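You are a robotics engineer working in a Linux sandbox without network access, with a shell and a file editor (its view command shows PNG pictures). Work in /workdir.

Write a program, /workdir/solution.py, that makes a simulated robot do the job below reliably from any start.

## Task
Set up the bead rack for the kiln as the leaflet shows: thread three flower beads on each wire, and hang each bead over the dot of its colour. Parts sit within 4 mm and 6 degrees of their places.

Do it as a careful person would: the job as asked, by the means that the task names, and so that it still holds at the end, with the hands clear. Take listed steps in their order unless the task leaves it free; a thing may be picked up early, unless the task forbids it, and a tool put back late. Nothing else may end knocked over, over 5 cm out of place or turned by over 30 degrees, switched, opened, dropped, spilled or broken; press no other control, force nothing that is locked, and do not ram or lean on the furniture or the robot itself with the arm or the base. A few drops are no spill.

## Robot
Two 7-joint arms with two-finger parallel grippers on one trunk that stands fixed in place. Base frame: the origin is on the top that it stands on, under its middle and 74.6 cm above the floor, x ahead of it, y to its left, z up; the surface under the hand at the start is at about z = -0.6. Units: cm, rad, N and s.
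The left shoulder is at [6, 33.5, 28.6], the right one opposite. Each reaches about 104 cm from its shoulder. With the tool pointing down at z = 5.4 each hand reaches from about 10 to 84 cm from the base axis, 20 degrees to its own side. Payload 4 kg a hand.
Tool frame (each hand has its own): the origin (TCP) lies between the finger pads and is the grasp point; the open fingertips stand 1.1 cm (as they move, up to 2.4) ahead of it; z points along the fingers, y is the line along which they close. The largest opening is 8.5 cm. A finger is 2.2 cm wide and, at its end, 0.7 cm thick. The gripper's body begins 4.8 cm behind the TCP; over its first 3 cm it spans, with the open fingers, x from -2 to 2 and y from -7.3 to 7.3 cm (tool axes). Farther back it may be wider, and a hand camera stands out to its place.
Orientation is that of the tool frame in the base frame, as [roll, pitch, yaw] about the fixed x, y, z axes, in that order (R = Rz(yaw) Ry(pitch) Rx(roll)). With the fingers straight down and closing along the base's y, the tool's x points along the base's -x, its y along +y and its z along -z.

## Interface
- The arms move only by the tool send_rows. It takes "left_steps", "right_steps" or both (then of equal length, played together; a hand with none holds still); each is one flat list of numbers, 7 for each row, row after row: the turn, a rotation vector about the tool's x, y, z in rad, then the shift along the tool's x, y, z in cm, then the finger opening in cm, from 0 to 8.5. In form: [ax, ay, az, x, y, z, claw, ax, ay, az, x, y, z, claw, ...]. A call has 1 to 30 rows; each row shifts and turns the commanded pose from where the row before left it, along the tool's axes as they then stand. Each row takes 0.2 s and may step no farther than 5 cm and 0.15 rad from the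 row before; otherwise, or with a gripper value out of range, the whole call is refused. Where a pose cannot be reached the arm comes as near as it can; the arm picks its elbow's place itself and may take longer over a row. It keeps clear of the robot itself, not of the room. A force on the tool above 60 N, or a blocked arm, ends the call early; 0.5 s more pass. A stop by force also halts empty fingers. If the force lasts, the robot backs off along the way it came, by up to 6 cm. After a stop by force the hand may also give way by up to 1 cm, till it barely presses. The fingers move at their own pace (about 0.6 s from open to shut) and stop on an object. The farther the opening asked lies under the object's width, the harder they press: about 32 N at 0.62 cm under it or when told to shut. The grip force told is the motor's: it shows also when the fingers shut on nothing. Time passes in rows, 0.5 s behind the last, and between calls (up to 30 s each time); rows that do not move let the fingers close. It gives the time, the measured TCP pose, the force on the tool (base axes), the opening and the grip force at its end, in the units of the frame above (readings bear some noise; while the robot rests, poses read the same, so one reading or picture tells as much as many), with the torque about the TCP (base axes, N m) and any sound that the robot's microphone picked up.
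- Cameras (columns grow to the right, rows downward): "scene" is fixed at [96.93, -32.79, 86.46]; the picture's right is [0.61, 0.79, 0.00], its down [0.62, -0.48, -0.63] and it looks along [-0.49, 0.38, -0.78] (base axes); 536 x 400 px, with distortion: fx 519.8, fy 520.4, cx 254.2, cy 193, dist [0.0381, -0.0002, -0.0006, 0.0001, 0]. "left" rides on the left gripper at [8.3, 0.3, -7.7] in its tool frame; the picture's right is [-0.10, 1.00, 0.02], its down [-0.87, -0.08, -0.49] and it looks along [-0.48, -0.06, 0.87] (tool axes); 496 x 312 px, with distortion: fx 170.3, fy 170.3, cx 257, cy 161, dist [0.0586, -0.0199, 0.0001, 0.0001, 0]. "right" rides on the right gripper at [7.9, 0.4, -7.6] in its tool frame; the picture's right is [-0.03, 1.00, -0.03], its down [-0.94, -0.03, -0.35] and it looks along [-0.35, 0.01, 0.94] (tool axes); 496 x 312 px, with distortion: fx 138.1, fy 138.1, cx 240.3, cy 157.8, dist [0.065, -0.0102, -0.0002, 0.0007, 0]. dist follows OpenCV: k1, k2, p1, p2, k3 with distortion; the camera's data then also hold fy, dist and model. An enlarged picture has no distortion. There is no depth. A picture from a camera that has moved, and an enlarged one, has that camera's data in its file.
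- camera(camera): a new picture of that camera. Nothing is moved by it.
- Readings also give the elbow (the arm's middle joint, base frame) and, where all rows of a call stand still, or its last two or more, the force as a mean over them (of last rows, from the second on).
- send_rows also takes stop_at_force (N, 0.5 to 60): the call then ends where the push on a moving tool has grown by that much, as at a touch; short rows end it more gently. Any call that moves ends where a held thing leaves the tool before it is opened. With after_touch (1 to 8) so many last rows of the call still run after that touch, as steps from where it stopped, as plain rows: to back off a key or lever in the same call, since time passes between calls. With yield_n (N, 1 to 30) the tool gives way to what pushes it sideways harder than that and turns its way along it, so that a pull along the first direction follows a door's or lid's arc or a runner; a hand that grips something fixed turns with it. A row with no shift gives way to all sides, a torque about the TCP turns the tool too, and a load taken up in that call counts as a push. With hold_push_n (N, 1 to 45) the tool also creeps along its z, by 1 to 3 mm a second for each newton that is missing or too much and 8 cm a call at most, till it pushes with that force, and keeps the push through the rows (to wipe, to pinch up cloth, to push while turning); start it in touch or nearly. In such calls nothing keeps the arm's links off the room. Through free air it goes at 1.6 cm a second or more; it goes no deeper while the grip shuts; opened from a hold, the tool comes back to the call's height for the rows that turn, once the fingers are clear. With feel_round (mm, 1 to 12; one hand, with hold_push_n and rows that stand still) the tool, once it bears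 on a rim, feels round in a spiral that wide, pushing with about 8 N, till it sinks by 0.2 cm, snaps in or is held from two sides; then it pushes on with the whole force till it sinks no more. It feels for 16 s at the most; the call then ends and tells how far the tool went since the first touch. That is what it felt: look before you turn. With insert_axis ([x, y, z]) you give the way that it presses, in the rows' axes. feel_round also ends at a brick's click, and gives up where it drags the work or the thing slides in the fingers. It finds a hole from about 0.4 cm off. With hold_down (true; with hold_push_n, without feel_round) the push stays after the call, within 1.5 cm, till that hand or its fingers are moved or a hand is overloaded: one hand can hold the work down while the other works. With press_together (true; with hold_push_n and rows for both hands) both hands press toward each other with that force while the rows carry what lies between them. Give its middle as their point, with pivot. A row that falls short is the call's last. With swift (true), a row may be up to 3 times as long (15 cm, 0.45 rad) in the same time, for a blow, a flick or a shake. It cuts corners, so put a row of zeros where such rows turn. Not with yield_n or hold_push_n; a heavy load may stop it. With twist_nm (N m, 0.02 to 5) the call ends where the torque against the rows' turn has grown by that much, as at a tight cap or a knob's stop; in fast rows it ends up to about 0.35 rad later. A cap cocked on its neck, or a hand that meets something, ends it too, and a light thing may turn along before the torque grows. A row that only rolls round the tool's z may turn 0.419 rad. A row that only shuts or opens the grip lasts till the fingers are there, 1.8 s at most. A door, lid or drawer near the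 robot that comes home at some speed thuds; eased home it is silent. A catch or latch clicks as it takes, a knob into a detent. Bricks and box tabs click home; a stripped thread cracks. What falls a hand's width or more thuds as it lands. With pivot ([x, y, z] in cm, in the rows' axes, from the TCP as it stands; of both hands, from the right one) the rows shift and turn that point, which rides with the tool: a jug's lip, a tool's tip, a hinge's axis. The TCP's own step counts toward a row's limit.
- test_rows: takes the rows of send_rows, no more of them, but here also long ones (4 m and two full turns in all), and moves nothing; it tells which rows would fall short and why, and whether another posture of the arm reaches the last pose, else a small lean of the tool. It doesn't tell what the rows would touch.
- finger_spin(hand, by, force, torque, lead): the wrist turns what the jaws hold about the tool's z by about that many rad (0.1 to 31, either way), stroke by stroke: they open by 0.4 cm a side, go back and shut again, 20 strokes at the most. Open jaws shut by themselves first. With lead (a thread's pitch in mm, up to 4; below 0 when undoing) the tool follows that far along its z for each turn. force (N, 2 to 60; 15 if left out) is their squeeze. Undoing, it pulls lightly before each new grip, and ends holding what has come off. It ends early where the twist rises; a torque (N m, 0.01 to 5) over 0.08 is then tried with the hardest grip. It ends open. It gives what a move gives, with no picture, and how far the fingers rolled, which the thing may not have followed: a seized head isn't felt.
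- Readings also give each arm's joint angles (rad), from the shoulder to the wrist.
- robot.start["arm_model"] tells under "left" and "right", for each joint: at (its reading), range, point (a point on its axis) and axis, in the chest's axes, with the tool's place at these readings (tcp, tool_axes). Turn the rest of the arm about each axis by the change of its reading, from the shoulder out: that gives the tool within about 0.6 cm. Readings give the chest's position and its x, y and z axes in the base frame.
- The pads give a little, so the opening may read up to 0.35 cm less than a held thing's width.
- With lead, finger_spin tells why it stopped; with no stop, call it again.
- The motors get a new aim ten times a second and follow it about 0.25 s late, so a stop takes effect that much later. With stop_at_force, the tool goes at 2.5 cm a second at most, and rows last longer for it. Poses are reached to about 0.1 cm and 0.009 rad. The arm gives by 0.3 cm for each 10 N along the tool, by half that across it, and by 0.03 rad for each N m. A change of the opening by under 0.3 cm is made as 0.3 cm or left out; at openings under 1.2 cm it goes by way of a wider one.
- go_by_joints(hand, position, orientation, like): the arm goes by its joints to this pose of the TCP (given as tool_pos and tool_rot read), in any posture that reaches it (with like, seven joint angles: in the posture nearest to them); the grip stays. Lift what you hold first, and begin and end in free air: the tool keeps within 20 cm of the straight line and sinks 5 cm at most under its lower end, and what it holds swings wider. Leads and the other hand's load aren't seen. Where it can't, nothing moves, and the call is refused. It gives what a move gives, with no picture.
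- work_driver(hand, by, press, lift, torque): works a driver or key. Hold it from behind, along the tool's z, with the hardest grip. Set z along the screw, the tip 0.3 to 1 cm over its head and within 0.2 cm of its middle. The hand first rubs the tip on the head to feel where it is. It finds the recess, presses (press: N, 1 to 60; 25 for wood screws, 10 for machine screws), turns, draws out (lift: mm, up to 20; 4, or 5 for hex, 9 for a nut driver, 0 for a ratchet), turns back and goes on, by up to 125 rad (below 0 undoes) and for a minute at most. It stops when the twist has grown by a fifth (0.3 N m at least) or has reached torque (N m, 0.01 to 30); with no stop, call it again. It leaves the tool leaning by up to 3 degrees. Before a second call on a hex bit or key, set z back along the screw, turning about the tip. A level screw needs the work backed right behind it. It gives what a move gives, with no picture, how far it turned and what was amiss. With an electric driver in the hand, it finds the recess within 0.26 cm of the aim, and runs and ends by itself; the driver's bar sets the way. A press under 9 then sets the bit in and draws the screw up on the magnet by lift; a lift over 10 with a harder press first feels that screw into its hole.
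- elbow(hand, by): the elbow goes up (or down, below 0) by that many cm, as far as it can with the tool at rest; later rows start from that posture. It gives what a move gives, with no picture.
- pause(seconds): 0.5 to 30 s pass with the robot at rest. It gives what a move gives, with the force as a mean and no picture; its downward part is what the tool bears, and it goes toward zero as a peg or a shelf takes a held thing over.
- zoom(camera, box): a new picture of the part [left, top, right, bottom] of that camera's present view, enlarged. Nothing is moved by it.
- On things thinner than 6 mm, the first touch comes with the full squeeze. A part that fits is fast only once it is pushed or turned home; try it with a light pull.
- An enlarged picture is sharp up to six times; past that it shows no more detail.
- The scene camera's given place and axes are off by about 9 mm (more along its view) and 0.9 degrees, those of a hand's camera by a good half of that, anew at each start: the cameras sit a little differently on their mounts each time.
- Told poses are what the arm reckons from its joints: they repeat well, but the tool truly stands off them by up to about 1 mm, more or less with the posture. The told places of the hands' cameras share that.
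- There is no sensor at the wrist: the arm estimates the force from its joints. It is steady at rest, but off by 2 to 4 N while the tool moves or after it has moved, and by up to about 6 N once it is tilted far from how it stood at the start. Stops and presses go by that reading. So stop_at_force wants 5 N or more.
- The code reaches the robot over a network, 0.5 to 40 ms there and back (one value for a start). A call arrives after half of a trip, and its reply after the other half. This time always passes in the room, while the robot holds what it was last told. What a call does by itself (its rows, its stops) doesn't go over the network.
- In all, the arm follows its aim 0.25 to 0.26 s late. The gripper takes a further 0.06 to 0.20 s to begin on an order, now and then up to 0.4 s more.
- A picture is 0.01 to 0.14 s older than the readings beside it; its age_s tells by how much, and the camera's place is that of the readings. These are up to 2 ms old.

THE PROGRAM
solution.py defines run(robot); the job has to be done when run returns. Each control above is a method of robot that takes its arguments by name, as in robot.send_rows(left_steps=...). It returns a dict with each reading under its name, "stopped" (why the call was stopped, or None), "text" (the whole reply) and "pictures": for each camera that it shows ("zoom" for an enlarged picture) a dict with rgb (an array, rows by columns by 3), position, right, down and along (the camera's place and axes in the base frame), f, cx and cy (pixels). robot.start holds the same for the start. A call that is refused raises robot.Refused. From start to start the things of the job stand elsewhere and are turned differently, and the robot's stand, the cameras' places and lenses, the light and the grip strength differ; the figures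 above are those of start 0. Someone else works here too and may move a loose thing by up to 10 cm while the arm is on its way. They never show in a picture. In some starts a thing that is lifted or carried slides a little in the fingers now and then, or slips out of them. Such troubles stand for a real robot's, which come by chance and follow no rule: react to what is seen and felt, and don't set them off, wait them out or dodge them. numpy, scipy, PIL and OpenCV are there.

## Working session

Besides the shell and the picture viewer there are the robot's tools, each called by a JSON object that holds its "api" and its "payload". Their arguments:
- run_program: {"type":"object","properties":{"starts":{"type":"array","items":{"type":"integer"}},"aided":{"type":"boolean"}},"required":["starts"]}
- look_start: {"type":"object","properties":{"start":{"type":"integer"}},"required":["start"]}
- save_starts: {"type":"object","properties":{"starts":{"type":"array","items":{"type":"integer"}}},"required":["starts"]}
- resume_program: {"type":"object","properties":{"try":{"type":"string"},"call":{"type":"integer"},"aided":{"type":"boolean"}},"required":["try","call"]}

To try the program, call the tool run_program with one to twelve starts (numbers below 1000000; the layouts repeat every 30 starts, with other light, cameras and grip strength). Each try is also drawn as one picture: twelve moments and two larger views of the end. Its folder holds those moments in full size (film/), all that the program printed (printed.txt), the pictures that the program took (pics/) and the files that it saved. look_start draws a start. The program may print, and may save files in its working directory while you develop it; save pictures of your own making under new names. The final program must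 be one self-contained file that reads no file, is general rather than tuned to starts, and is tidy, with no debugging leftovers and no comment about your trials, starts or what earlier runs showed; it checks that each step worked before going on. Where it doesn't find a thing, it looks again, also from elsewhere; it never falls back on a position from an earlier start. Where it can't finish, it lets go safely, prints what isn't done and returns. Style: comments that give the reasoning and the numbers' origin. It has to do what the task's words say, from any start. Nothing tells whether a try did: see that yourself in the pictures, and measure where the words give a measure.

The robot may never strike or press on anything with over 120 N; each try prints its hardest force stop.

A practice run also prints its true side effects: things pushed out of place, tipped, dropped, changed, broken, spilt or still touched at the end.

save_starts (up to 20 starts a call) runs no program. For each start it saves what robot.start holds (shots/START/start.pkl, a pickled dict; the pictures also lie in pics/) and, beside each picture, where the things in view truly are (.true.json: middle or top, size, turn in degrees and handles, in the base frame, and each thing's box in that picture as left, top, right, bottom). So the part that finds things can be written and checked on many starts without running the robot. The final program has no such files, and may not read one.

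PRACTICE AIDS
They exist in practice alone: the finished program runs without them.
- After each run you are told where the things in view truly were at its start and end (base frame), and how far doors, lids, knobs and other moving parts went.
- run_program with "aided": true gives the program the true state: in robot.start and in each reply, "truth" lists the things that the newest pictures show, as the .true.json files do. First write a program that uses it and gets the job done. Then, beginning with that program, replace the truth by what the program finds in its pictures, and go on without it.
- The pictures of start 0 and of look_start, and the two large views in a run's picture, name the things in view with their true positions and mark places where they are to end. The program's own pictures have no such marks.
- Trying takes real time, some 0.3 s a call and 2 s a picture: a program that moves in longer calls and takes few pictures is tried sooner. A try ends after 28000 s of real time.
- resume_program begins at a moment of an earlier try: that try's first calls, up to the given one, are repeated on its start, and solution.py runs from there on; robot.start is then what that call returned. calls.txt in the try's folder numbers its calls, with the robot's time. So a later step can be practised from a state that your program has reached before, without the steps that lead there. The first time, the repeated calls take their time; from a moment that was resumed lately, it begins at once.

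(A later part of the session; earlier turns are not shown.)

```bash
cd /workdir && cat src/40_bench.py
```

```text
class Bench:
    """What is known to stand where, and the means to move and look about among it."""

    def __init__(self, robot):
        readings = dict(robot.start)
        self.left, self.right = Hand(robot, "left", readings), Hand(robot, "right", readings)
        self.scene = Camera(robot, "scene")
        self.board = self.rack = self.palette = None    # the board stays; the foot might be moved
        self.first_sight = None     # the camera and picture that showed the foot first
        self.parts = []         # all that have been seen and are in no hand

    def all(self, kind, stuff=None):
        return [part for part in self.parts if isinstance(part, kind) and stuff in (None, part.stuff)]

    def other(self, hand):
        return self.left if hand is self.right else self.right

    # --- Room for the hands

    def floor(self, points):
        """The height of the bench, board or foot under these points."""
        on_board = np.all(np.abs(self.board.local(points)[..., :2] - BOARD_MIDDLE) < BOARD_HALF, -1)
        on_foot = np.all(np.abs(self.rack.local(points)[..., :2]) < FOOT_HALF, axis=-1)
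        height = np.where(on_foot, FOOT_TOP, np.where(on_board, 0, -BOARD_THICK))
        return self.board.origin[2] + self.board.scale * height

    def obstacles(self, hand, ignoring=()):
        """Points on the edges and tops of all that this hand has to keep clear of."""
        def outline(middle, half, height):
            points = block(*np.column_stack([-half, half]), height)
            return points[np.any(np.abs(points[:, :2]) > half - 0.1, axis=1)] + [*middle, 0]

        board = [outline(BOARD_MIDDLE, BOARD_HALF, 0)]
        foot = [outline([0, 0], FOOT_HALF, FOOT_TOP)]
        for side in (-1, 1):
            board.append(outline(REST_MIDDLE + [side * REST_BAR_U, 0], REST_BAR_HALF, REST_TOP))
            foot.append(outline([side * SLOT_U, 0], RIM_HALF, RIM_TOP))
        # The leaflet is taken to stand as near as it can: right behind the board, or behind the
        # part that is to be picked up.
        leaflet = block((-LEAFLET_SPAN, LEAFLET_SPAN), 0, (0, LEAFLET_HIGH), step=1.5)
        front = min([LEAFLET_FRONT, *(self.board.local(part.centre)[1] - 2 for part in ignoring)])
        leaflet[:, 1] = front - LEAFLET_LEAN * (leaflet[:, 2] + BOARD_THICK)
        other = self.other(hand)
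        parts = [other, *(part for part in self.parts if part not in ignoring),
                 *(part for part in other.held() if not any(map(part.coincides, ignoring)))]
        return np.vstack([self.board.place(np.vstack([*board, leaflet])),
                          self.rack.place(np.vstack(foot)), *(part.body() for part in parts)])

    def clearance(self, boxes, pos, axes, points):
        """The gap between a hand and the points; below zero also if it would touch the floor."""
        corners = np.where(block((0, 1), (0, 1), (0, 1), step=1), boxes[:, 1:], boxes[:, :1])
        corners = pos + corners @ axes.T
        if np.any(corners[..., 2] < self.floor(corners) + 0.05):
            return -1.0
        local = (points - pos) @ axes
        local = local[np.all(np.abs(local - [2, 0, -14]) < [10, 10, 19], axis=1)][:, None]
        outside = np.maximum(np.maximum(boxes[:, 0] - local, local - boxes[:, 1]), 0)
        return np.linalg.norm(outside, axis=2).min(initial=2.0)

    def route(self, hand, pos, axes, points, then=()):
        """Poses that lead up, across and down to this one (and allow those that come then),
        or None. It tries the direct way, a higher one, and one by way of the board's front."""
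        boxes = hand_boxes(hand.asked, hand.asked)
        start, start_axes = hand.pos, hand.axes
        lowest = np.vstack([[0, 0, fingertip(0)], *(part.body() for part in hand.load)])

        def above(place, turned):
            """At travelling height, and drawn in a little where the arm is at full stretch."""
            height = self.board.origin[2] + CLEAR_HEIGHT - (lowest @ turned[2]).min()
            place = np.r_[place[:2], max(place[2], height)]
            span = hand.span(place, turned)
            return place - unit(span * [1, 1, 0]) * max(np.linalg.norm(span) - 71.5, 0)

        rise, fall = above(start, start_axes), above(pos, axes)
        high = [np.r_[place[:2], max(rise[2], fall[2]) + 3] for place in (rise, fall)]
        front = self.board.at(np.clip(self.board.local((start + pos) / 2)[0], -15, 15), 6, 22)
        for across in ([(rise, start_axes), (fall, axes)],
                       [(high[0], start_axes), (high[1], axes)],
                       [(rise, start_axes), (front, start_axes), (front, axes), (fall, axes)]):
            poses = [*across, (pos, axes)]
            needed = 0.7 * min(self.clearance(boxes, *pose, points) for pose in across)
            crossing = hand.path(across)[len(hand.path(across[:1])):]
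            if (all(self.clearance(boxes, *pose, points) >= needed for pose in crossing)
                    and all(self.clearance(boxes, *pose, points) > 0 for pose in across[1:])
                    and hand.can_follow(hand.path([*poses, *then]))):
                return poses
        return None

    def ranked(self, hand, options, boxes, points, roomy):
        """Of (cost, place, axes), those that the hand reaches and has room for, cheapest first.
        Each centimetre of room that is lacking costs 10."""
        queue = [(cost, False, index) for index, (cost, _, _) in enumerate(options)]
        heapify(queue)
        while queue:
            cost, checked, index = heappop(queue)
            _, pos, axes = options[index]
            if checked:
                yield pos, axes
            elif hand.reaches(pos, axes):
                gap = self.clearance(boxes, pos, axes, points)
                if gap > roomy / 6:
                    heappush(queue, (cost + 10 * max(roomy - gap, 0), True, index))

    def go(self, hand, options, hover=0.0, boxes=None, ignoring=(), pace=1.0):
        """Goes to the best of the poses that can be had, or to hover above it; gives that pose."""
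        if not self.other(hand).load:
            self.park(self.other(hand))
        points = self.obstacles(hand, ignoring)
        boxes = hand_boxes(hand.asked, hand.asked) if boxes is None else boxes
        roomy = GRIP_ROOM if hover else 2.0
        for pos, axes in islice(self.ranked(hand, options, boxes, points, roomy), 60):
            poses = self.route(hand, pos + hover * overhead(axes), axes, points, [(pos, axes)])
            if poses:
                hand.follow(poses, pace)
                return pos, axes
        raise NoWay(f"the {hand.name} hand finds no way to where it is needed")

    def park(self, hand):
        """Ahead of its shoulder and higher than the leaflet, a hand is out of the other's way."""
        pos, axes = np.r_[hand.shoulder[:2] + [38, 7 * hand.side], 31], downward(0)
        if np.linalg.norm(hand.pos - pos) > 2:
            poses = self.route(hand, pos, axes, self.obstacles(hand))
            hand.follow(poses or [(np.r_[hand.pos[:2], pos[2]], hand.axes)])
            if not poses or hand.joints[1] < 0 or abs(hand.joints[2]) > 0.6:
                hand.straighten(pos, axes)
            if np.linalg.norm(hand.pos - pos) > 2:
                hand.follow([(pos, axes)])

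    # --- Looking

    def look(self, hand, outline, radius, earlier=(), ignoring=()):
        """A picture of these points, from as nearly above as is handy, with nothing in the way,
        and from another side than the earlier pictures."""
        target = outline.mean(0)
        eye, camera_axes = corrected(*hand.mount, hand.correction)
        half_view = 0.9 * np.array(hand.lens["rgb"].shape[1::-1]) / 2 / hand.lens["f"]
        blockers = self.obstacles(hand, ignoring) - target
        blockers = blockers[(blockers[:, 2] > 2) & (np.linalg.norm(blockers, axis=1) < 25)]
        here, wound = hand.pos, hand.posture(hand.pos, hand.axes)[1]
        lowest = max(self.board.origin[2] + CLEAR_HEIGHT + 2.5, target[2] + 6)
        # A second view that is shifted along a long thing tells nothing of its height.
        spread = np.cov(outline.T)
        telling = np.eye(3) - spread / (np.trace(spread) + 25)
        options = []
        for heading, lean in product(self.rack.angle + np.arange(12) * np.pi / 6, (0, 0.4, -0.4)):
            axes = downward(heading, lean)
            slants = block((-0.1, 0.5), (-0.8, 0.8), step=0.2) - [np.tan(lean), 0]
            sights = UP + slants @ [level(heading), level(heading + np.pi / 2)]
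            near = np.cross(blockers, unit(sights)[:, None])
            hidden = np.linalg.norm(near, axis=2).min(1, initial=9) < 1.5
            alike = [np.linalg.norm((unit(sights) - unit(old.eye - target)) @ telling, axis=1)
                     for old in earlier]
            turning = abs(hand.posture(target + 15 * UP, axes)[1] - wound) / 0.7
            for height in lowest + np.array([0, 6, 13]):
                eyes = target + sights * (height + axes[2] @ eye - target[2])
                rays = (outline - eyes[:, None]) @ axes
                local = rays @ camera_axes
                # The fingers hide what lies more than 33 degrees to their side.
                shown = (np.all(np.abs(local[..., :2]) < half_view * local[..., 2:], axis=2)
                         & (rays[..., 0] > -0.65 * rays[..., 2])).mean(1)
                places = eyes - axes @ eye
                seconds = np.maximum(np.linalg.norm(places - here, axis=1) / 22, turning)
                costs = (seconds + 30 * (1 - shown) + 6 * np.sum(slants ** 2, axis=1) + 4 * hidden
                         + 3 * abs(lean) + 0.1 * (height - lowest)
                         + sum(30 * np.maximum(0.32 - gap, 0) for gap in alike))
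                options += [(cost, pos, axes) for cost, pos in zip(costs, places) if cost < 25]
        self.go(hand, options)
        return hand.look(target, radius)

    def hands_for(self, place):
        """The empty hands, first that which is better placed: 45 cm from the shoulder is best."""
        return sorted((hand for hand in (self.left, self.right) if not hand.load),
                      key=lambda hand: abs(np.linalg.norm((place - hand.shoulder)[:2]) - 45))

    def free_hand(self, place):
        if self.left.load and self.right.load:
            raise Setback("no hand is free")
        return self.hands_for(place)[0]

    def inspect(self, guess, hand=None):
        """Measures a part from two sides, if need be from a third, and notes it if it is there."""
        hand = hand or self.free_hand(guess.centre)
        self.forget(guess)
        pictures = []
        for _ in range(3):
            pictures.append(self.look(hand, guess.outline(), guess.reach + 1.5, pictures))
            if len(pictures) > 1:
                part = guess.fitted(pictures, self.palette, *guess.doubt())
                if part.found:
                    part = part.settled(self.floor(part.centre), pictures, self.palette)
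                    self.note(part, *part.beads_on(pictures, self.palette))
                    return part
                if part.match < 0.6 * part.sure:
                    break
                guess = part
        return None

    def forget(self, *parts):
        self.parts = [part for part in self.parts if part not in parts]

    def note(self, *parts):
        self.forget(*(known for known in self.parts if any(map(known.coincides, parts))))
        self.parts += parts

    def sweeps(self, near):
        """Pictures of the whole bench: by the scene camera, by the hands from the nearest spot
        on, and by the hands again from between those spots."""
        yield [self.scene.look(self.board.at(u, 2), 19) for u in (-40, -14, 14, 40)]
        for spots in (block((-42, 42), (-7, 12), 0, step=21), block((-50, 50), (-14, 18), 0, step=20)):
            for spot in sorted(self.board.place(spots), key=lambda spot: np.linalg.norm(spot - near)):
                with suppress(NoWay):
                    yield [self.look(self.free_hand(spot), spot + 10 * np.roll(circle(8), 2, 1), 14)]

    def search(self, spot, counts, near):
        """Looks for parts with the spotting function, until so many of each stuff are accounted
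        for or the whole bench has been seen."""
        def lacking():
            return [stuff for stuff, count in counts.items()
                    if sum(part.stuff == stuff for part in self.parts + held) < count]

        held, tried, sweeps = self.left.held() + self.right.held(), [], self.sweeps(near)
        while lacking() and (pictures := next(sweeps, None)):
            for guess in spot(pictures, self.palette, self.board, self.rack):
                # A guess is only sure of its line of sight.
                known = [part.posed(pictures[0].onto(part.centre, guess.centre[2]))
                         for part in self.parts + held]
                if (guess.stuff in lacking() and sum(old.coincides(guess) for old in tried) < 2
                        and not any(part.coincides(guess, 2.0) for part in known)):
                    tried.append(guess)
                    with suppress(NoWay):
                        self.inspect(guess)
                if not lacking():
                    break

    # --- Finding the foot, and with it the cameras' true places

    def find_foot(self):
        """A first idea of the foot, good to 2 cm. It is the middle of the work, ahead of the robot."""
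        middle = np.array([46.0, 0.0, FOOT_TOP])
        for attempt in range(3):
            for camera in (self.scene, self.right, self.left):
                picture = camera.look(middle, 22)
                rack, _ = find_dots(picture, middle, 30, 0.15)
                if rack:
                    self.first_sight = self.first_sight or (camera, picture)
                    return rack
            # Clear the scene camera's view, and then bring a hand's camera over the middle.
            for hand in (self.left, self.right):
                aside = 5 if attempt and hand is self.right else 36
                hand.follow([(np.array([44, aside * hand.side, 30]), downward(0))])
        raise Setback("the foot of the rack is nowhere to be seen")

    def sight_dots(self, camera):
        picture = camera.look(self.rack.top, 8.5)
        return picture, find_dots(picture, self.rack.top, 12, 0.05)[1]

    def feel_foot(self, hand):
        """The height of the foot's top, by touching it with shut fingers."""
        top = self.rack.top + fingertip(0) * UP
        hand.asked = 0
        hand.follow([(top + 7 * UP, hand.axes), (top + 2.2 * UP, hand.axes)])
        touched = hand.feel(-4.4 * UP, 0.15)
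        height = hand.pos[2] - fingertip(0)
        hand.asked = 8.5
        hand.move_by(10 * UP)
        if not touched:
            raise Setback("the foot was not where it seemed to be")
        return height

    def calibrate(self):
        """The hands' cameras may sit a centimetre off their told places. Seeing the dots from
        several sides and heights, and feeling the foot, pins down both them and the rack."""
        self.board = self.rack = self.find_foot()
        self.park(self.left)
        self.park(self.right)
        sightings, heights = {self.scene: [self.sight_dots(self.scene)]}, {}
        for hand in (self.left, self.right):
            outward = bearing(self.rack.origin - hand.shoulder)
            sightings[hand] = []
            # Roll of the wrist, height, and where the foot lies in the tool's x and y.
            for roll, z, x, y in ((1.2, 20, 1, 0), (1.2, 13.5, 4, -7), (0, 13.5, 3, 9),
                                  (0, 13.5, 3, -9), (-1.3, 13.5, 4, 6), (-1.3, 9, 3, -2)):
                axes = downward(outward + hand.roll_sense * roll)
                pos = self.rack.origin + z * UP - axes @ [x, y * hand.roll_sense, 0]
                with suppress(NoWay):
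                    self.go(hand, [(0, pos, axes)])
                    sightings[hand].append(self.sight_dots(hand))
            if sum(bool(spots) for _, spots in sightings[hand]) < 3:
                raise Setback(f"the {hand.name} camera does not make out the dots")
            heights[hand] = self.feel_foot(hand)
            self.board = self.rack = adjust(self.rack, sightings, heights)
        hues = [[spots[dot][4:] for seen in sightings.values() for _, spots in seen if dot in spots]
                for dot in range(9)]
        self.palette = Palette(np.array([np.median(own, axis=0) for own in hues]))
        # The board is known by where the foot stood on it before anyone could move that.
        camera, picture = self.first_sight
        before, _ = find_dots(picture.correct(camera.correction), self.rack.top, 20, 0.15)
        if before and np.linalg.norm(before.origin - self.rack.origin) > 1.2:
            self.board = self.rack.moved(before.origin, before.angle)

    def check_foot(self, hand):
        """Follows the foot if it has been nudged or moved, going by those of its dots that show."""
        top, dots = self.rack.top, self.rack.dots() @ [1, 1j, 0]
        seen = round_spots(hand.look(top, 8.5), top, 10, 0.06)[:, :2] @ [1, 1j]
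        dot, spot = np.nonzero(np.abs(dots[:, None] - seen) < 1.5)
        for camera in (hand, self.scene) if len(dot) < 7 else ():
            rack, _ = find_dots(camera.look(top, 18), top, 20, 0.12)
            if rack and np.linalg.norm(rack.origin - self.rack.origin) > 1.2:
                self.move_rack(rack.origin, rack.angle)
                raise Setback("the foot has been moved")
        if len(dot) >= 3 and np.median(np.abs(dots[dot] - seen[spot])) > 0.12:
            before, after = dots[dot] - top @ [1, 1j, 0], seen[spot]
            angle = np.angle(np.vdot(before - before.mean(), after))
            middle = after.mean() - before.mean() * np.exp(1j * angle)
            self.move_rack([middle.real, middle.imag], self.rack.angle + angle)

    def move_rack(self, middle, angle):
        old, self.rack = self.rack, self.rack.moved(middle, angle)
        for part in self.parts:
            if np.all(np.abs(old.local(part.centre)[:2]) < FOOT_HALF):
                part.centre = self.rack.place(old.local(part.centre))
                part.axes = turn((angle - old.angle) * UP) @ part.axes
```

```bash
cd /workdir && python3 dev/show.py 7 120 420 2>/dev/null | grep -v "look>go\|>park" | cut -c1-150 | grep -n "take>grip\|release>grip\|Bead.*m[01]\.[89 0]\|Setback" | head -70
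```

```text
12:      fit Bead yellow [52.79 30.09  0.73] -> [52.18 30.63 -0.16] ax [ 0.05 -0.05  1.  ] m0.99 [127, 130]
13:      fit Bead yellow [52.18 30.63 -0.14] -> [52.2  30.62 -0.14] ax [0. 0. 1.] m0.99 [127, 130]
16:      fit Bead pink [50.69 -9.56  0.73] -> [51.23 -9.49  1.09] ax [ 0.05 -0.05  1.  ] m0.97 [135, 138]
17:      fit Bead pink [51.23 -9.49  1.03] -> [51.24 -9.51  1.03] ax [0. 0. 1.] m0.99 [135, 138]
20:      fit Bead pink [  9.46 -15.38   0.73] -> [ 10.39 -15.37   1.06] ax [ 0.08 -0.09  0.99] m0.98 [145, 148]
21:      fit Bead pink [ 10.39 -15.37   1.03] -> [ 10.42 -15.41   1.03] ax [0. 0. 1.] m0.98 [145, 148]
24:      fit Bead pink [ 18.83 -29.27   0.73] -> [ 19.82 -29.16   0.97] ax [ 0.02 -0.08  1.  ] m0.98 [151, 154]
25:      fit Bead pink [ 19.82 -29.16   1.03] -> [ 19.81 -29.21   1.03] ax [0. 0. 1.] m0.97 [151, 154]
28:      fit Bead blue [  8.05 -19.69   0.73] -> [  9.08 -19.67   1.08] ax [-0.01 -0.03  1.  ] m0.95 [159, 162]
29:      fit Bead blue [  9.08 -19.67   1.03] -> [  9.07 -19.66   1.03] ax [0. 0. 1.] m0.95 [159, 162]
32:      fit Bead yellow [ 24.7  -31.95   0.73] -> [ 25.81 -31.75   1.02] ax [-0.04 -0.06  1.  ] m0.95 [165, 168]
33:      fit Bead yellow [ 25.81 -31.75   1.03] -> [ 25.79 -31.78   1.03] ax [0. 0. 1.] m0.93 [165, 168]
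36:      fit Bead blue [ 50.65 -16.01   0.73] -> [ 50.72 -16.15   0.63] ax [ 0.41 -0.42  0.81] m1.00 [173, 176]
39:      fit Bead yellow [72.01  5.05  0.73] -> [72.71  5.26  0.51] ax [ 0.45 -0.46  0.77] m1.00 [181, 184]
43:      fit Bead blue [36.15 10.97  0.73] -> [36.09 10.83  1.06] ax [ 0.08 -0.09  0.99] m0.96 [194, 197]
44:      fit Bead blue [36.09 10.83  1.03] -> [36.12 10.8   1.03] ax [0. 0. 1.] m0.96 [194, 197]
47:      fit Bead blue [36.12 10.8   1.03] -> [36.09 10.83  1.03] ax [0. 0. 1.] m0.98 [200]
50:203 207.5 l make_handy>take_bead>take>grip n1 [36.04 10.83  3.41] o2.85 F[-0. -1. -1.]
53:207 213.3 l make_handy>set_down>release>grip n1 [ 35.79 -19.03   3.5 ] o4.03 F[-1. -1. -1.]
57:      fit Bead blue [ 35.79 -19.06   1.12] -> [ 35.72 -19.08   1.05] ax [ 0.08 -0.08  0.99] m0.95 [211, 214]
58:      fit Bead blue [ 35.72 -19.08   1.03] -> [ 35.74 -19.13   1.03] ax [0. 0. 1.] m0.92 [211, 214]
61:      fit Bead blue [ 50.72 -16.15   0.63] -> [ 50.69 -16.12   0.63] ax [ 0.41 -0.42  0.81] m1.00 [219]
64:222 231.2 r make_handy>take_bead>take>grip n1 [ 51.33 -16.63   2.84] o2.80 F[-1.  0. -1.]
67:226 239.9 r make_handy>set_down>release>grip n1 [ 30.26 -17.02   3.37] o4.00 F[-2.  1. -2.]
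71:      fit Bead blue [ 29.64 -16.85   1.11] -> [ 29.46 -16.83   1.07] ax [ 0.11 -0.02  0.99] m0.95 [230, 233]
72:      fit Bead blue [ 29.46 -16.83   1.03] -> [ 29.49 -16.84   1.03] ax [0. 0. 1.] m0.96 [230, 233]
75:      fit Bead yellow [52.2  30.62 -0.14] -> [52.21 30.61 -0.14] ax [0. 0. 1.] m0.99 [239]
78:242 257.1 l make_handy>take_bead>take>grip n1 [52.22 30.64  1.65] o2.72 F[-1. -1. -1.]
81:246 263.9 l make_handy>set_down>release>grip n1 [ 27.73 -10.59   2.95] o3.97 F[-0. -1. -1.]
85:      fit Bead yellow [ 27.73 -10.62   1.17] -> [ 27.7  -10.56   1.07] ax [-0.04 -0.17  0.98] m0.95 [250, 253]
86:      fit Bead yellow [ 27.7  -10.56   1.03] -> [ 27.69 -10.64   1.03] ax [0. 0. 1.] m0.93 [250, 253]
89:      fit Bead yellow [ 27.69 -10.64   1.03] -> [ 27.66 -10.65   1.03] ax [0. 0. 1.] m0.87 [256]
92:259 273.8 l make_handy>take_bead>take>grip n1 [ 27.67 -10.6    2.86] o2.72 F[-0. -1. -1.]
95:263 278.4 l make_handy>set_down>release>grip n1 [ 27.68 -10.66   3.07] o3.97 F[-1. -0. -2.]
99:      fit Bead yellow [ 27.7  -10.69   1.12] -> [ 27.7  -10.64   1.05] ax [-0.05 -0.12  0.99] m0.95 [267, 270]
100:      fit Bead yellow [ 27.7  -10.64   1.03] -> [ 27.67 -10.71   1.03] ax [0. 0. 1.] m0.93 [267, 270]
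103:      fit Bead yellow [ 27.67 -10.71   1.03] -> [ 27.69 -10.68   1.03] ax [0. 0. 1.] m0.86 [273]
106:276 288.4 l make_handy>take_bead>take>grip n1 [ 27.75 -10.7    2.93] o2.72 F[ 1.  1. -1.]
109:280 293.0 l make_handy>set_down>release>grip n1 [ 27.71 -10.59   3.08] o3.92 F[-1. -1. -1.]
113:      fit Bead yellow [ 27.71 -10.58   1.19] -> [ 27.57 -10.58   0.95] ax [ 0.13 -0.06  0.99] m0.93 [284, 287]
114:      fit Bead yellow [ 27.57 -10.58   1.03] -> [ 27.66 -10.62   1.03] ax [0. 0. 1.] m0.91 [284, 287]
117:      fit Bead yellow [ 27.66 -10.62   1.03] -> [ 27.67 -10.57   1.03] ax [0. 0. 1.] m0.88 [290]
120:293 303.0 l make_handy>take_bead>take>grip n1 [ 27.71 -10.55   2.92] o2.72 F[-0.  1. -1.]
123:297 307.6 l make_handy>set_down>release>grip n1 [ 27.63 -10.62   3.11] o3.92 F[-1. -0. -2.]
127:      fit Bead yellow [ 27.66 -10.62   1.24] -> [ 27.45 -10.72   0.95] ax [ 0.13 -0.06  0.99] m0.93 [301, 304]
128:      fit Bead yellow [ 27.45 -10.72   1.03] -> [ 27.54 -10.76   1.03] ax [0. 0. 1.] m0.92 [301, 304]
131:      fit Bead yellow [ 27.54 -10.76   1.03] -> [ 27.55 -10.71   1.03] ax [0. 0. 1.] m0.89 [307]
134:310 317.5 l make_handy>take_bead>take>grip n1 [ 27.58 -10.66   2.84] o2.80 F[-0.  0. -0.]
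137:314 322.7 l make_handy>set_down>release>grip n1 [ 27.63 -10.53   2.93] o4.03 F[ 0. -0. -2.]
141:      fit Bead yellow [ 27.64 -10.56   1.13] -> [ 27.59 -10.57   0.99] ax [-0.01 -0.09  1.  ] m0.95 [318, 321]
142:      fit Bead yellow [ 27.59 -10.57   1.03] -> [ 27.57 -10.62   1.03] ax [0. 0. 1.] m0.92 [318, 321]
145:      fit Bead yellow [ 27.57 -10.62   1.03] -> [ 27.57 -10.59   1.03] ax [0. 0. 1.] m0.83 [324]
148:327 332.6 l make_handy>take_bead>take>grip n1 [ 27.54 -10.61   2.89] o2.80 F[-1. -1. -0.]
151:331 337.6 l make_handy>set_down>release>grip n1 [ 27.72 -10.69   2.97] o4.03 F[ 1.  0. -2.]
155:      fit Bead yellow [ 27.72 -10.69   1.12] -> [ 27.71 -10.63   1.  ] ax [-0.02 -0.12  0.99] m0.96 [335, 338]
156:      fit Bead yellow [ 27.71 -10.63   1.03] -> [ 27.69 -10.7    1.03] ax [0. 0. 1.] m0.93 [335, 338]
159:      fit Bead yellow [ 27.69 -10.7    1.03] -> [ 27.72 -10.73   1.03] ax [0. 0. 1.] m0.84 [341]
162:344 347.8 l make_handy>take_bead>take>grip n1 [ 27.71 -10.73   2.92] o2.80 F[-2.  0. -1.]
165:348 352.4 l make_handy>set_down>release>grip n1 [ 27.67 -10.62   3.16] o4.03 F[-0. -1. -1.]
169:      fit Bead yellow [ 27.67 -10.62   1.17] -> [ 27.62 -10.5    0.95] ax [-0.01 -0.07  1.  ] m0.95 [352, 355]
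170:      fit Bead yellow [ 27.62 -10.5    1.03] -> [ 27.61 -10.56   1.03] ax [0. 0. 1.] m0.92 [352, 355]
173:      fit Bead yellow [ 27.61 -10.56   1.03] -> [ 27.59 -10.52   1.03] ax [0. 0. 1.] m0.85 [358]
176:361 362.4 l make_handy>take_bead>take>grip n1 [ 27.64 -10.52   2.89] o2.80 F[-1. -0. -1.]
179:365 367.1 l make_handy>set_down>release>grip n1 [ 27.66 -10.71   3.08] o4.03 F[-0. -0. -2.]
183:      fit Bead yellow [ 27.66 -10.71   1.24] -> [ 27.54 -10.78   1.07] ax [0.1  0.02 0.99] m0.92 [369, 372]
184:      fit Bead yellow [ 27.54 -10.78   1.03] -> [ 27.59 -10.76   1.03] ax [0. 0. 1.] m0.90 [369, 372]
187:      fit Bead yellow [ 27.59 -10.76   1.03] -> [ 27.61 -10.72   1.03] ax [0. 0. 1.] m0.90 [375]
190:378 377.0 l make_handy>take_bead>take>grip n1 [ 27.64 -10.7    2.9 ] o2.75 F[-0. -1.  0.]
193:382 381.8 l make_handy>set_down>release>grip n1 [ 27.66 -10.61   3.02] o3.97 F[-1. -2. -1.]
197:      fit Bead yellow [ 27.66 -10.61   1.14] -> [ 27.63 -10.64   1.02] ax [-0.01 -0.11  0.99] m0.94 [386, 389]
```

```bash
cd /workdir && sed -n 270,288p src/50_job.py; cat src/10_base.py; cat src/15_hand.py
```

```text
    def best_grip(self, hand, bead):
        boxes = hand_boxes(BEAD_WIDE * bead.scale + BEAD_SPARE, BEAD_WIDE * bead.scale)
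        return next(self.ranked(hand, self.bead_grips(hand, bead), boxes,
                                self.obstacles(hand, [bead]), GRIP_ROOM), None)

    def station(self):
        """Where the wire's tip is held for threading: in front of the foot, so that nothing can
        fall on the rack, and to its left, so that the right hand has room. The left wrist (35 cm
        farther left) stays within its room, and the wire's other end 4.5 cm above the board."""
        tip = self.board.at(12, 10.5, 4.5 + WIRE_LONG * np.sin(WIRE_SLOPE))
        return np.minimum(tip, [np.inf, ELBOW_ROOM - 38, np.inf])

    def handy(self, place):
        """Whether the right hand can fetch from here, upright, while the left holds the wire."""
        return (place[1] < self.station()[1] - 10
                and 28 < np.linalg.norm((place - self.right.shoulder)[:2]) < 69.5)

    def effort(self, bead):
from contextlib import suppress
from heapq import heapify, heappop, heappush
from itertools import islice, product

import cv2
import numpy as np
from scipy.linalg import block_diag
from scipy.ndimage import shift
from scipy.optimize import least_squares
from scipy.spatial import KDTree
from scipy.spatial.transform import Rotation

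# --- The kit, in cm at full size. All its parts share one scale (0.92 to 1), which is read off
# --- the spacing of the dots. Sizes are measured in rectified close-ups. Rack axes: u runs along
# --- the wires to the robot's left, v away from the robot, heights count from the board's top.
DOT_PITCH = np.array([4.6, 5.0])
DOT_RADIUS = 0.75
FOOT_HALF = np.array([10.5, 8.5])
FOOT_TOP = 1.6
RIM_HALF, RIM_TOP = np.array([1.4, 7.7]), 2.6       # the rims round the two slots
SLOT_U = 8.0
BOARD_MIDDLE = np.array([0.0, 2.5])
BOARD_HALF = np.array([42.0, 15.0])
BOARD_THICK = 1.2
PLATE_LONG, PLATE_HIGH, PLATE_THICK = 14.0, 6.6, 1.4
NOTCH_MOUTH, NOTCH_THROAT, NOTCH_DEEP = 1.6, 0.55, 1.2
WIRE_LONG, WIRE_RADIUS = 20.0, 0.19
WIRE_HUNG = FOOT_TOP + PLATE_HIGH - NOTCH_DEEP + WIRE_RADIUS
REST_MIDDLE = np.array([27.0, -4.0])    # the two notched bars on the board that offer the wires
REST_BAR_U, REST_PITCH, REST_TOP, WIRE_RESTING = 7.2, 4.0, 2.6, 1.75
REST_BAR_HALF = np.array([0.6, 6.0])
BEAD_RADIUS, BEAD_VALLEY, BEAD_THICK = 1.45, 1.12, 1.4      # six petals: tips and valleys
BEAD_MOUTH, BEAD_BORE = 0.54, 0.4       # radii
BEAD_SAG = BEAD_BORE - WIRE_RADIUS      # a hanging bead's middle lies this far under the wire's
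COLOURS = ("blue", "pink", "yellow")
# The leaflet, 42 cm wide, stands somewhere between robot and board and leans back.
LEAFLET_FRONT, LEAFLET_SPAN, LEAFLET_HIGH, LEAFLET_LEAN = -13.3, 36.0, 27.5, 0.53

# --- The robot.
ROW_SHIFT, ROW_TURN, ROWS_A_CALL = 4.5, 0.145, 30   # just inside the limits of send_rows
CLEAR_HEIGHT = 11.0     # above the board: whatever travels passes 2.5 cm over the finished rack
TOUCH_N = 7         # safely above the 2 to 4 N that the force reading errs by in motion
GRIP_ROOM = 0.6     # the gap round the fingers that is ample; a sixth of it will do at a pinch
# The bench may end at a wall 62 cm aside. The arm is 5 cm thick, and the elbow's place less sure.
ELBOW_ROOM, WRIST_ROOM = 51, 55.5
UP = np.array([0.0, 0.0, 1.0])
LEVEL = np.eye(3)[:2]


class Setback(Exception):
    """A step did not work; the job looks at things afresh and tries again."""


class NoWay(Setback):
    """A move was not begun, for want of reach or room."""


def unit(vector):
    return vector / np.maximum(np.linalg.norm(vector, axis=-1, keepdims=True), 1e-12)


def wrap(angle, period=2 * np.pi):
    return (angle + period / 2) % period - period / 2


def level(angle):
    """The level unit vector at this bearing."""
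    return np.array([np.cos(angle), np.sin(angle), 0.0])


def bearing(vector):
    return np.arctan2(vector[1], vector[0])


def turn(rotation_vector):
    return cv2.Rodrigues(np.asarray(rotation_vector, float))[0]


def rotation(matrix):
    return Rotation.from_matrix(matrix).as_rotvec()


def swing(start, end):
    """The shortest rotation vector that takes one unit vector to another."""
    axis = np.cross(start, end)
    return unit(axis) * np.arctan2(np.linalg.norm(axis), start @ end)


def downward(heading, lean=0.0):
    """Tool axes with the fingers down and the camera's side (tool x) at the heading.
    A positive lean swings the fingers out towards that side, which lifts the camera."""
    x = level(heading)
    return np.column_stack([x, np.cross(-UP, x), -UP]) @ turn([0, lean, 0])


def overhead(axes):
    """The way up that stays between the pads of a hand in this posture."""
    return unit(UP - axes[2, 1] * axes[:, 1])


def block(*spans, step=0.5):
    """Points that fill a box, given by its (low, high) or its one value along each axis."""
    lines = [np.linspace(np.min(span), np.max(span), int(np.ceil(np.ptp(span) / step)) + 1)
             for span in spans]
    return np.stack(np.meshgrid(*lines), axis=-1).reshape(-1, len(spans))


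def circle(count):
    """Unit vectors round the x axis."""
    angles = np.arange(count) * 2 * np.pi / count
    return np.column_stack([0 * angles, np.cos(angles), np.sin(angles)])


def frame(axis, upward=UP):
    """Right-handed axes whose x is this one, and whose z points upward as far as it can."""
    y = unit(np.cross(upward, axis) + 1e-6 * np.cross([1, 0, 0], axis))
    return np.column_stack([axis, y, np.cross(axis, y)])


def fingertip(opening):
    """How far the fingertips stand ahead of the TCP. They swing on 5.7 cm links, from 2.37 cm
    when shut (felt by touch) to 1.1 cm when wide open."""
    sine = opening / 2 / 5.715 - 0.103
    return 2.37 + 5.715 * (np.sqrt(1 - sine ** 2) - 0.9947)


class Picture:
    """An enlarged picture, which is free of distortion, with its camera's corrected pose."""

    def __init__(self, data, correction):
        self.rgb = data["rgb"]
        # Lightness, redness and yellowness. They are logarithmic, so shade shifts the first and
        # leaves the other two nearly alone; the 6 keeps the grain of dark places small.
        mix = np.float32([[0.3, 1, 0.5], [0.55, -1, 0.5], [0.15, 0, -1]])
        self.tones = np.log(blur(self.rgb.astype(np.float32), 0.7) + 6) @ mix
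        self.focal, self.centre = data["f"], np.array([data["cx"], data["cy"]])
        self.told = told_pose(data)
        self.correct(correction)

    def correct(self, correction):
        self.eye, self.axes = corrected(*self.told, correction)
        return self

    def project(self, points):
        local = (points - self.eye) @ self.axes
        return local[..., :2] / np.maximum(local[..., 2:], 1e-3) * self.focal + self.centre

    def shows(self, points, margin=1):
        pixels = self.project(points)
        size = np.array(self.rgb.shape[1::-1])
        return np.all((pixels >= margin) & (pixels <= size - 1 - margin), axis=-1)

    def onto(self, point, height):
        """Where the line of sight through a point meets the level plane at this height."""
        ray = point - self.eye
        return self.eye + ray * (height - self.eye[2]) / ray[..., 2:]

    def sample(self, image, points):
        """What an image of this picture's size holds at a grid of places."""
        pixels = self.project(points).astype(np.float32)
        return cv2.remap(image, pixels, None, cv2.INTER_LINEAR, borderMode=cv2.BORDER_REPLICATE)


def told_pose(data):
    axes = np.column_stack([data["right"], data["down"], data["along"]])
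    return np.array(data["position"], float), Rotation.from_matrix(axes).as_matrix()


def corrected(eye, axes, correction):
    """A camera's pose after a shift and a turn in its own axes."""
    return eye + axes @ correction[:3], axes @ turn(correction[3:])


def sheet(middle, across, along, half_across, half_along, step):
    """A plane grid of places: columns run across, rows along."""
    a, b = (np.arange(-round(half / step), round(half / step) + 1) * step
            for half in (half_across, half_along))
    return middle + a[None, :, None] * across + b[:, None, None] * along


def blur(image, sigma):
    return cv2.GaussianBlur(image, (0, 0), sigma)


class Camera:
    """The fixed scene camera, and the base of a hand's camera."""

    def __init__(self, robot, name):
        self.robot, self.name = robot, name
        self.lens = robot.start["pictures"][name]
        self.correction = np.zeros(6)

    def told(self):
        return told_pose(self.lens)

    def look(self, target, radius):
        """An enlarged picture of the ball round the target, at most the sharp six times."""
        eye, axes = corrected(*self.told(), self.correction)
        lens = self.lens
        height, width = lens["rgb"].shape[:2]
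        local = (target - eye) @ axes
        rim = local + radius * unit(np.cross(local, [[1, 0, 0], [-1, 0, 0], [0, 1, 0], [0, -1, 0]]))
        pixels = rim[:, :2] / np.maximum(rim[:, 2:], 1) * lens["f"] + [lens["cx"], lens["cy"]]
        pixels = np.clip(pixels, 0, [width, height])
        size = np.array([width, height])
        half = size / 2 * max(1 / 6, *(np.ptp(pixels, axis=0) / size))
        middle = np.clip((pixels.min(0) + pixels.max(0)) / 2, half, size - half)
        box = [int(round(edge)) for edge in (*(middle - half), *(middle + half))]
        reply = self.robot.zoom(camera=self.name, box=box)
        return Picture(reply["pictures"]["zoom"], self.correction)


def hand_boxes(opening, closing):
    """The hand as boxes in tool axes (low and high corner), with what the fingers sweep as they
    shut from one opening to the other. Sizes are from the data sheet and from side views."""
    tip, inner, outer = fingertip(closing), closing / 2, opening / 2
    finger = np.array([[[-1.1, inner, tip - 0.6], [1.1, outer + 0.7, tip]],
                       [[-1.1, inner, tip - 4.0], [1.1, outer + 1.45, tip - 0.6]],
                       [[-1.6, 0, -4.8], [1.6, outer + 3.4, tip - 4.0]]])       # knuckle
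    mirrored = np.sort(finger * [1, -1, 1], axis=1)
    body = [[[-2, -7.3, -8.1], [2, 7.3, -4.8]],         # linkage
            [[-5.6, -4.8, -30], [9.9, 4.8, -8.0]]]      # wrist with the cameras
    return np.vstack([finger, mirrored, body])


class Hand(Camera):
    """One arm with its gripper and camera. Both hands share the dict of newest readings."""

    def __init__(self, robot, name, readings):
        super().__init__(robot, name)
        self.readings = readings
        self.asked = min(self.opening, 8.5)
        self.load, self.load_width = [], 0.0    # the held part and those on it, in tool axes
        eye, axes = told_pose(self.lens)
        self.mount = (eye - self.pos) @ self.axes, self.axes.T @ axes
        self.model = {key: np.array(value) for key, value in robot.start["arm_model"][name].items()}
        tcp, _, points, joint_axes = self.links(self.joints)
        self.shoulder = np.r_[points[0, :2], points[1, 2]]
        self.length = np.linalg.norm(tcp - points[5])
        self.roll_sense = -np.sign(joint_axes[6] @ self.axes[:, 2])
        self.side = np.sign(self.shoulder[1])

    @property
    def pos(self):
        return np.array(self.readings[self.name + "_tool_pos"], float)

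    @property
    def axes(self):
        return Rotation.from_euler("xyz", self.readings[self.name + "_tool_rot"]).as_matrix()

    @property
    def opening(self):
        return self.readings[self.name + "_opening"]

    @property
    def joints(self):
        return np.array(self.readings[self.name + "_joint angles"], float)

    def told(self):
        return self.pos + self.axes @ self.mount[0], self.axes @ self.mount[1]

    def body(self):
        boxes = hand_boxes(self.opening, self.opening)
        return self.pos + np.vstack([block(*box.T, step=1.5) for box in boxes]) @ self.axes.T

    # --- What is held

    def hold(self, parts):
        """Notes that these parts, as they now stand, ride with the hand."""
        self.load = [part.seen_from(self.pos, self.axes) for part in parts]

    def held(self):
        pos, axes = self.pos, self.axes
        return [part.posed(pos + axes @ part.centre, axes @ part.axes) for part in self.load]

    def has_lost_load(self):
        return bool(self.load) and self.opening < 0.4 * self.load_width

    def pose_for(self, centre, axes):
        """The hand's pose that gives the held part this one."""
        own = axes @ self.load[0].axes.T
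        return centre - own @ self.load[0].centre, own

    # --- Planning

    def links(self, joints):
        """The tool's pose, and a point on each joint's axis and that axis, at these angles."""
        model = self.model
        origin = np.array(self.readings["chest position"], float)
        axes = np.array(self.readings["chest axes"], float).T
        points, joint_axes = [], []
        for point, axis, change in zip(model["point"], model["axis"], joints - model["at"]):
            points.append(origin + axes @ point)
            joint_axes.append(axes @ axis)
            axes = axes @ turn(axis * change)
            origin = points[-1] - axes @ point
        return (origin + axes @ model["tcp"], axes @ model["tool_axes"].T,
                np.array(points), np.array(joint_axes))

    def span(self, pos, axes):
        """The line from shoulder to wrist, which can be 24.3 to 73.5 cm long."""
        return pos - self.length * axes[:, 2] - self.shoulder

    def posture(self, pos, axes):
        """The tool's lean (a rotation vector) and heading, and the bearing of the wrist from the
        shoulder. The last joint stands at about heading less bearing, and ends at 3.05 rad."""
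        lean, outward = swing(-UP, axes[:, 2]), bearing(self.span(pos, axes))
        return lean, outward + wrap(bearing(turn(-lean) @ axes[:, 0]) - outward), outward

    def reaches(self, pos, axes):
        """A quick first test, with a margin."""
        _, heading, outward = self.posture(pos, axes)
        return 26 < np.linalg.norm(self.span(pos, axes)) < 72 and abs(heading - outward) < 2.7

    def path(self, poses, pace=1.0):
        """One pose for each row on the way through these. The heading turns the way round that
        the last joint allows."""
        pos = self.pos
        lean, heading, outward = self.posture(pos, self.axes)
        wound = outward + self.roll_sense * self.joints[6]
        heading = wound + wrap(heading - wound)
        path = []
        for goal, goal_axes in poses:
            goal_lean, goal_heading, _ = self.posture(goal, goal_axes)
            angle = np.linalg.norm(goal_lean - lean) + abs(goal_heading - heading)
            count = int(max(np.linalg.norm(goal - pos) / ROW_SHIFT / pace, angle / ROW_TURN)) + 1
            for share in np.arange(1, count + 1) / count:
                path.append((pos + share * (goal - pos),
                             turn(lean + share * (goal_lean - lean))
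                             @ downward(heading + share * (goal_heading - heading))))
            pos, lean, heading = goal, goal_lean, goal_heading
        return path

    def rows(self, path):
        before = [(self.pos, self.axes), *path]
        return [[*rotation(axes.T @ goal_axes), *((goal - pos) @ axes), self.asked]
                for (pos, axes), (goal, goal_axes) in zip(before, path)]

    def steps(self, rows):
        return {self.name + "_steps": [float(number) for row in rows for number in row]}

    def nearer(self, joints, pos, axes, lift=False):
        """One step of the joints towards a pose, by the arm's own rule: it changes them as little
        as it can. Also gives the joints' places, and how far the elbow stands out of the upright
        plane through shoulder and wrist. Lifting the elbow brings that down to 4 cm."""
        tcp, tool_axes, points, joint_axes = self.links(joints)
        lever = np.hstack([np.cross(joint_axes, tcp - points) / 100, joint_axes]).T
        miss = np.r_[(pos - tcp) / 100, rotation(axes @ tool_axes.T)]
        normal = unit(np.cross(UP, points[5] - self.shoulder))
        swivel = (points[3] - self.shoulder) @ normal
        if lift:
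            sway = np.cross(joint_axes, points[3] - points) @ normal * (np.arange(7) < 3)
            lever = np.vstack([lever, sway / 100])
            miss = np.r_[miss, (np.clip(swivel, -4, 4) - swivel) / 100]
        change = lever.T @ np.linalg.solve(lever @ lever.T + 1e-5 * np.eye(len(miss)), miss)
        return joints + change / max(1, np.abs(change).max() / 0.3), points, abs(swivel)

    def rehearse(self, path):
        """Cuts a path into legs between which the elbow has to be lifted, for nothing else keeps
        it off the walls. Also tells whether the arm has room and its joints have range."""
        joints, legs, fits = self.joints, [[]], True
        low, high = self.model["range"].T.copy()
        low[4], high[4] = -2.2, 2.2     # beyond that the wrist has flipped over, and stays so
        low, high = np.minimum(low + 0.03, joints - 0.01), np.maximum(high - 0.03, joints + 0.01)
        _, points, swivel = self.nearer(joints, self.pos, self.axes)
        room = np.maximum(self.side * points[:, 1] + 1, np.repeat([ELBOW_ROOM, WRIST_ROOM], [4, 3]))
        for pose in path:
            if swivel > 12 or swivel > 6 and self.side * points[3, 1] > ELBOW_ROOM - 6:
                legs.append([])
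                resting = self.links(joints)[:2]
                for _ in range(10):
                    joints = self.nearer(joints, *resting, lift=True)[0]
            for _ in range(2):
                joints, points, swivel = self.nearer(joints, *pose)
            legs[-1].append(pose)
            fits &= np.all((low < joints) & (joints < high) & (self.side * points[:, 1] < room))
        return legs, fits

    def can_follow(self, path):
        if not self.rehearse(path)[1]:
            return False
        # The robot knows best where it would meet itself; it takes longer rows for that.
        stride = len(path) // ROWS_A_CALL + 1
        reply = self.robot.test_rows(**self.steps(self.rows(path[::-stride][::-1])))
        return "fall short" not in reply["text"]

    # --- Moving

    def send(self, rows, **options):
        """Plays rows, and tells why they were stopped, if they were."""
        for first in range(0, len(rows), ROWS_A_CALL):
            reply = self.robot.send_rows(**self.steps(rows[first:first + ROWS_A_CALL]), **options)
            self.readings.update(reply)
            if self.has_lost_load():
                raise Setback(f"a part slipped out of the {self.name} hand")
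            if "out of reach" in reply["text"]:
                raise Setback(f"the {self.name} hand could not reach")
            if reply["stopped"]:
                return reply["stopped"]
        return None

    def follow(self, poses, pace=1.0):
        for index, leg in enumerate(self.rehearse(self.path(poses, pace))[0]):
            if index:
                with suppress(self.robot.Refused):
                    self.readings.update(self.robot.elbow(hand=self.name, by=20))
            stopped = self.send(self.rows(leg))
            if stopped or leg and np.linalg.norm(self.pos - leg[-1][0]) > 1.0:
                raise Setback(f"the {self.name} hand did not get there ({stopped or 'fell short'})")

    def settle(self, pos, axes):
        """Moves end 1 mm off, at times 2 mm; this makes the worse ones good."""
        for _ in range(3):
            askew = np.linalg.norm(rotation(self.axes.T @ axes))
            if np.linalg.norm(self.pos - pos) > 0.13 or askew > 0.012:
                self.follow([(pos, axes)])

    def feel(self, way, step=0.3):
        """Creeps this far, and tells how much of it was left undone by a touch."""
        goal = self.pos + way
        path = self.path([(goal, self.axes)], step / ROW_SHIFT)
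        touched = self.send(self.rows(path), stop_at_force=TOUCH_N)
        return (goal - self.pos) @ unit(way) if touched else 0.0

    def move_by(self, way, pace=1.0):
        self.follow([(self.pos + way, self.axes)], pace)

    def grip(self, opening):
        """Sets the fingers, and gives the opening that they came to."""
        self.asked = float(np.clip(opening, 0, 8.5))
        self.send([[0, 0, 0, 0, 0, 0, self.asked]])
        return self.opening

    def straighten(self, pos, axes):
        """Goes by the joints to a pose with the camera outward, and the elbow over the line from
        shoulder to wrist. From there every joint has room either way."""
        facing = self.model["axis"][0, 2] * bearing(pos - self.shoulder)
        with suppress(self.robot.Refused):      # then the rehearsals work round the posture
            self.readings.update(self.robot.go_by_joints(
                hand=self.name, position=pos.tolist(),
                orientation=Rotation.from_matrix(axes).as_euler("xyz").tolist(),
                like=[float(facing), 0.3, 0, 1.5, 0, 1.3, 0]))
```

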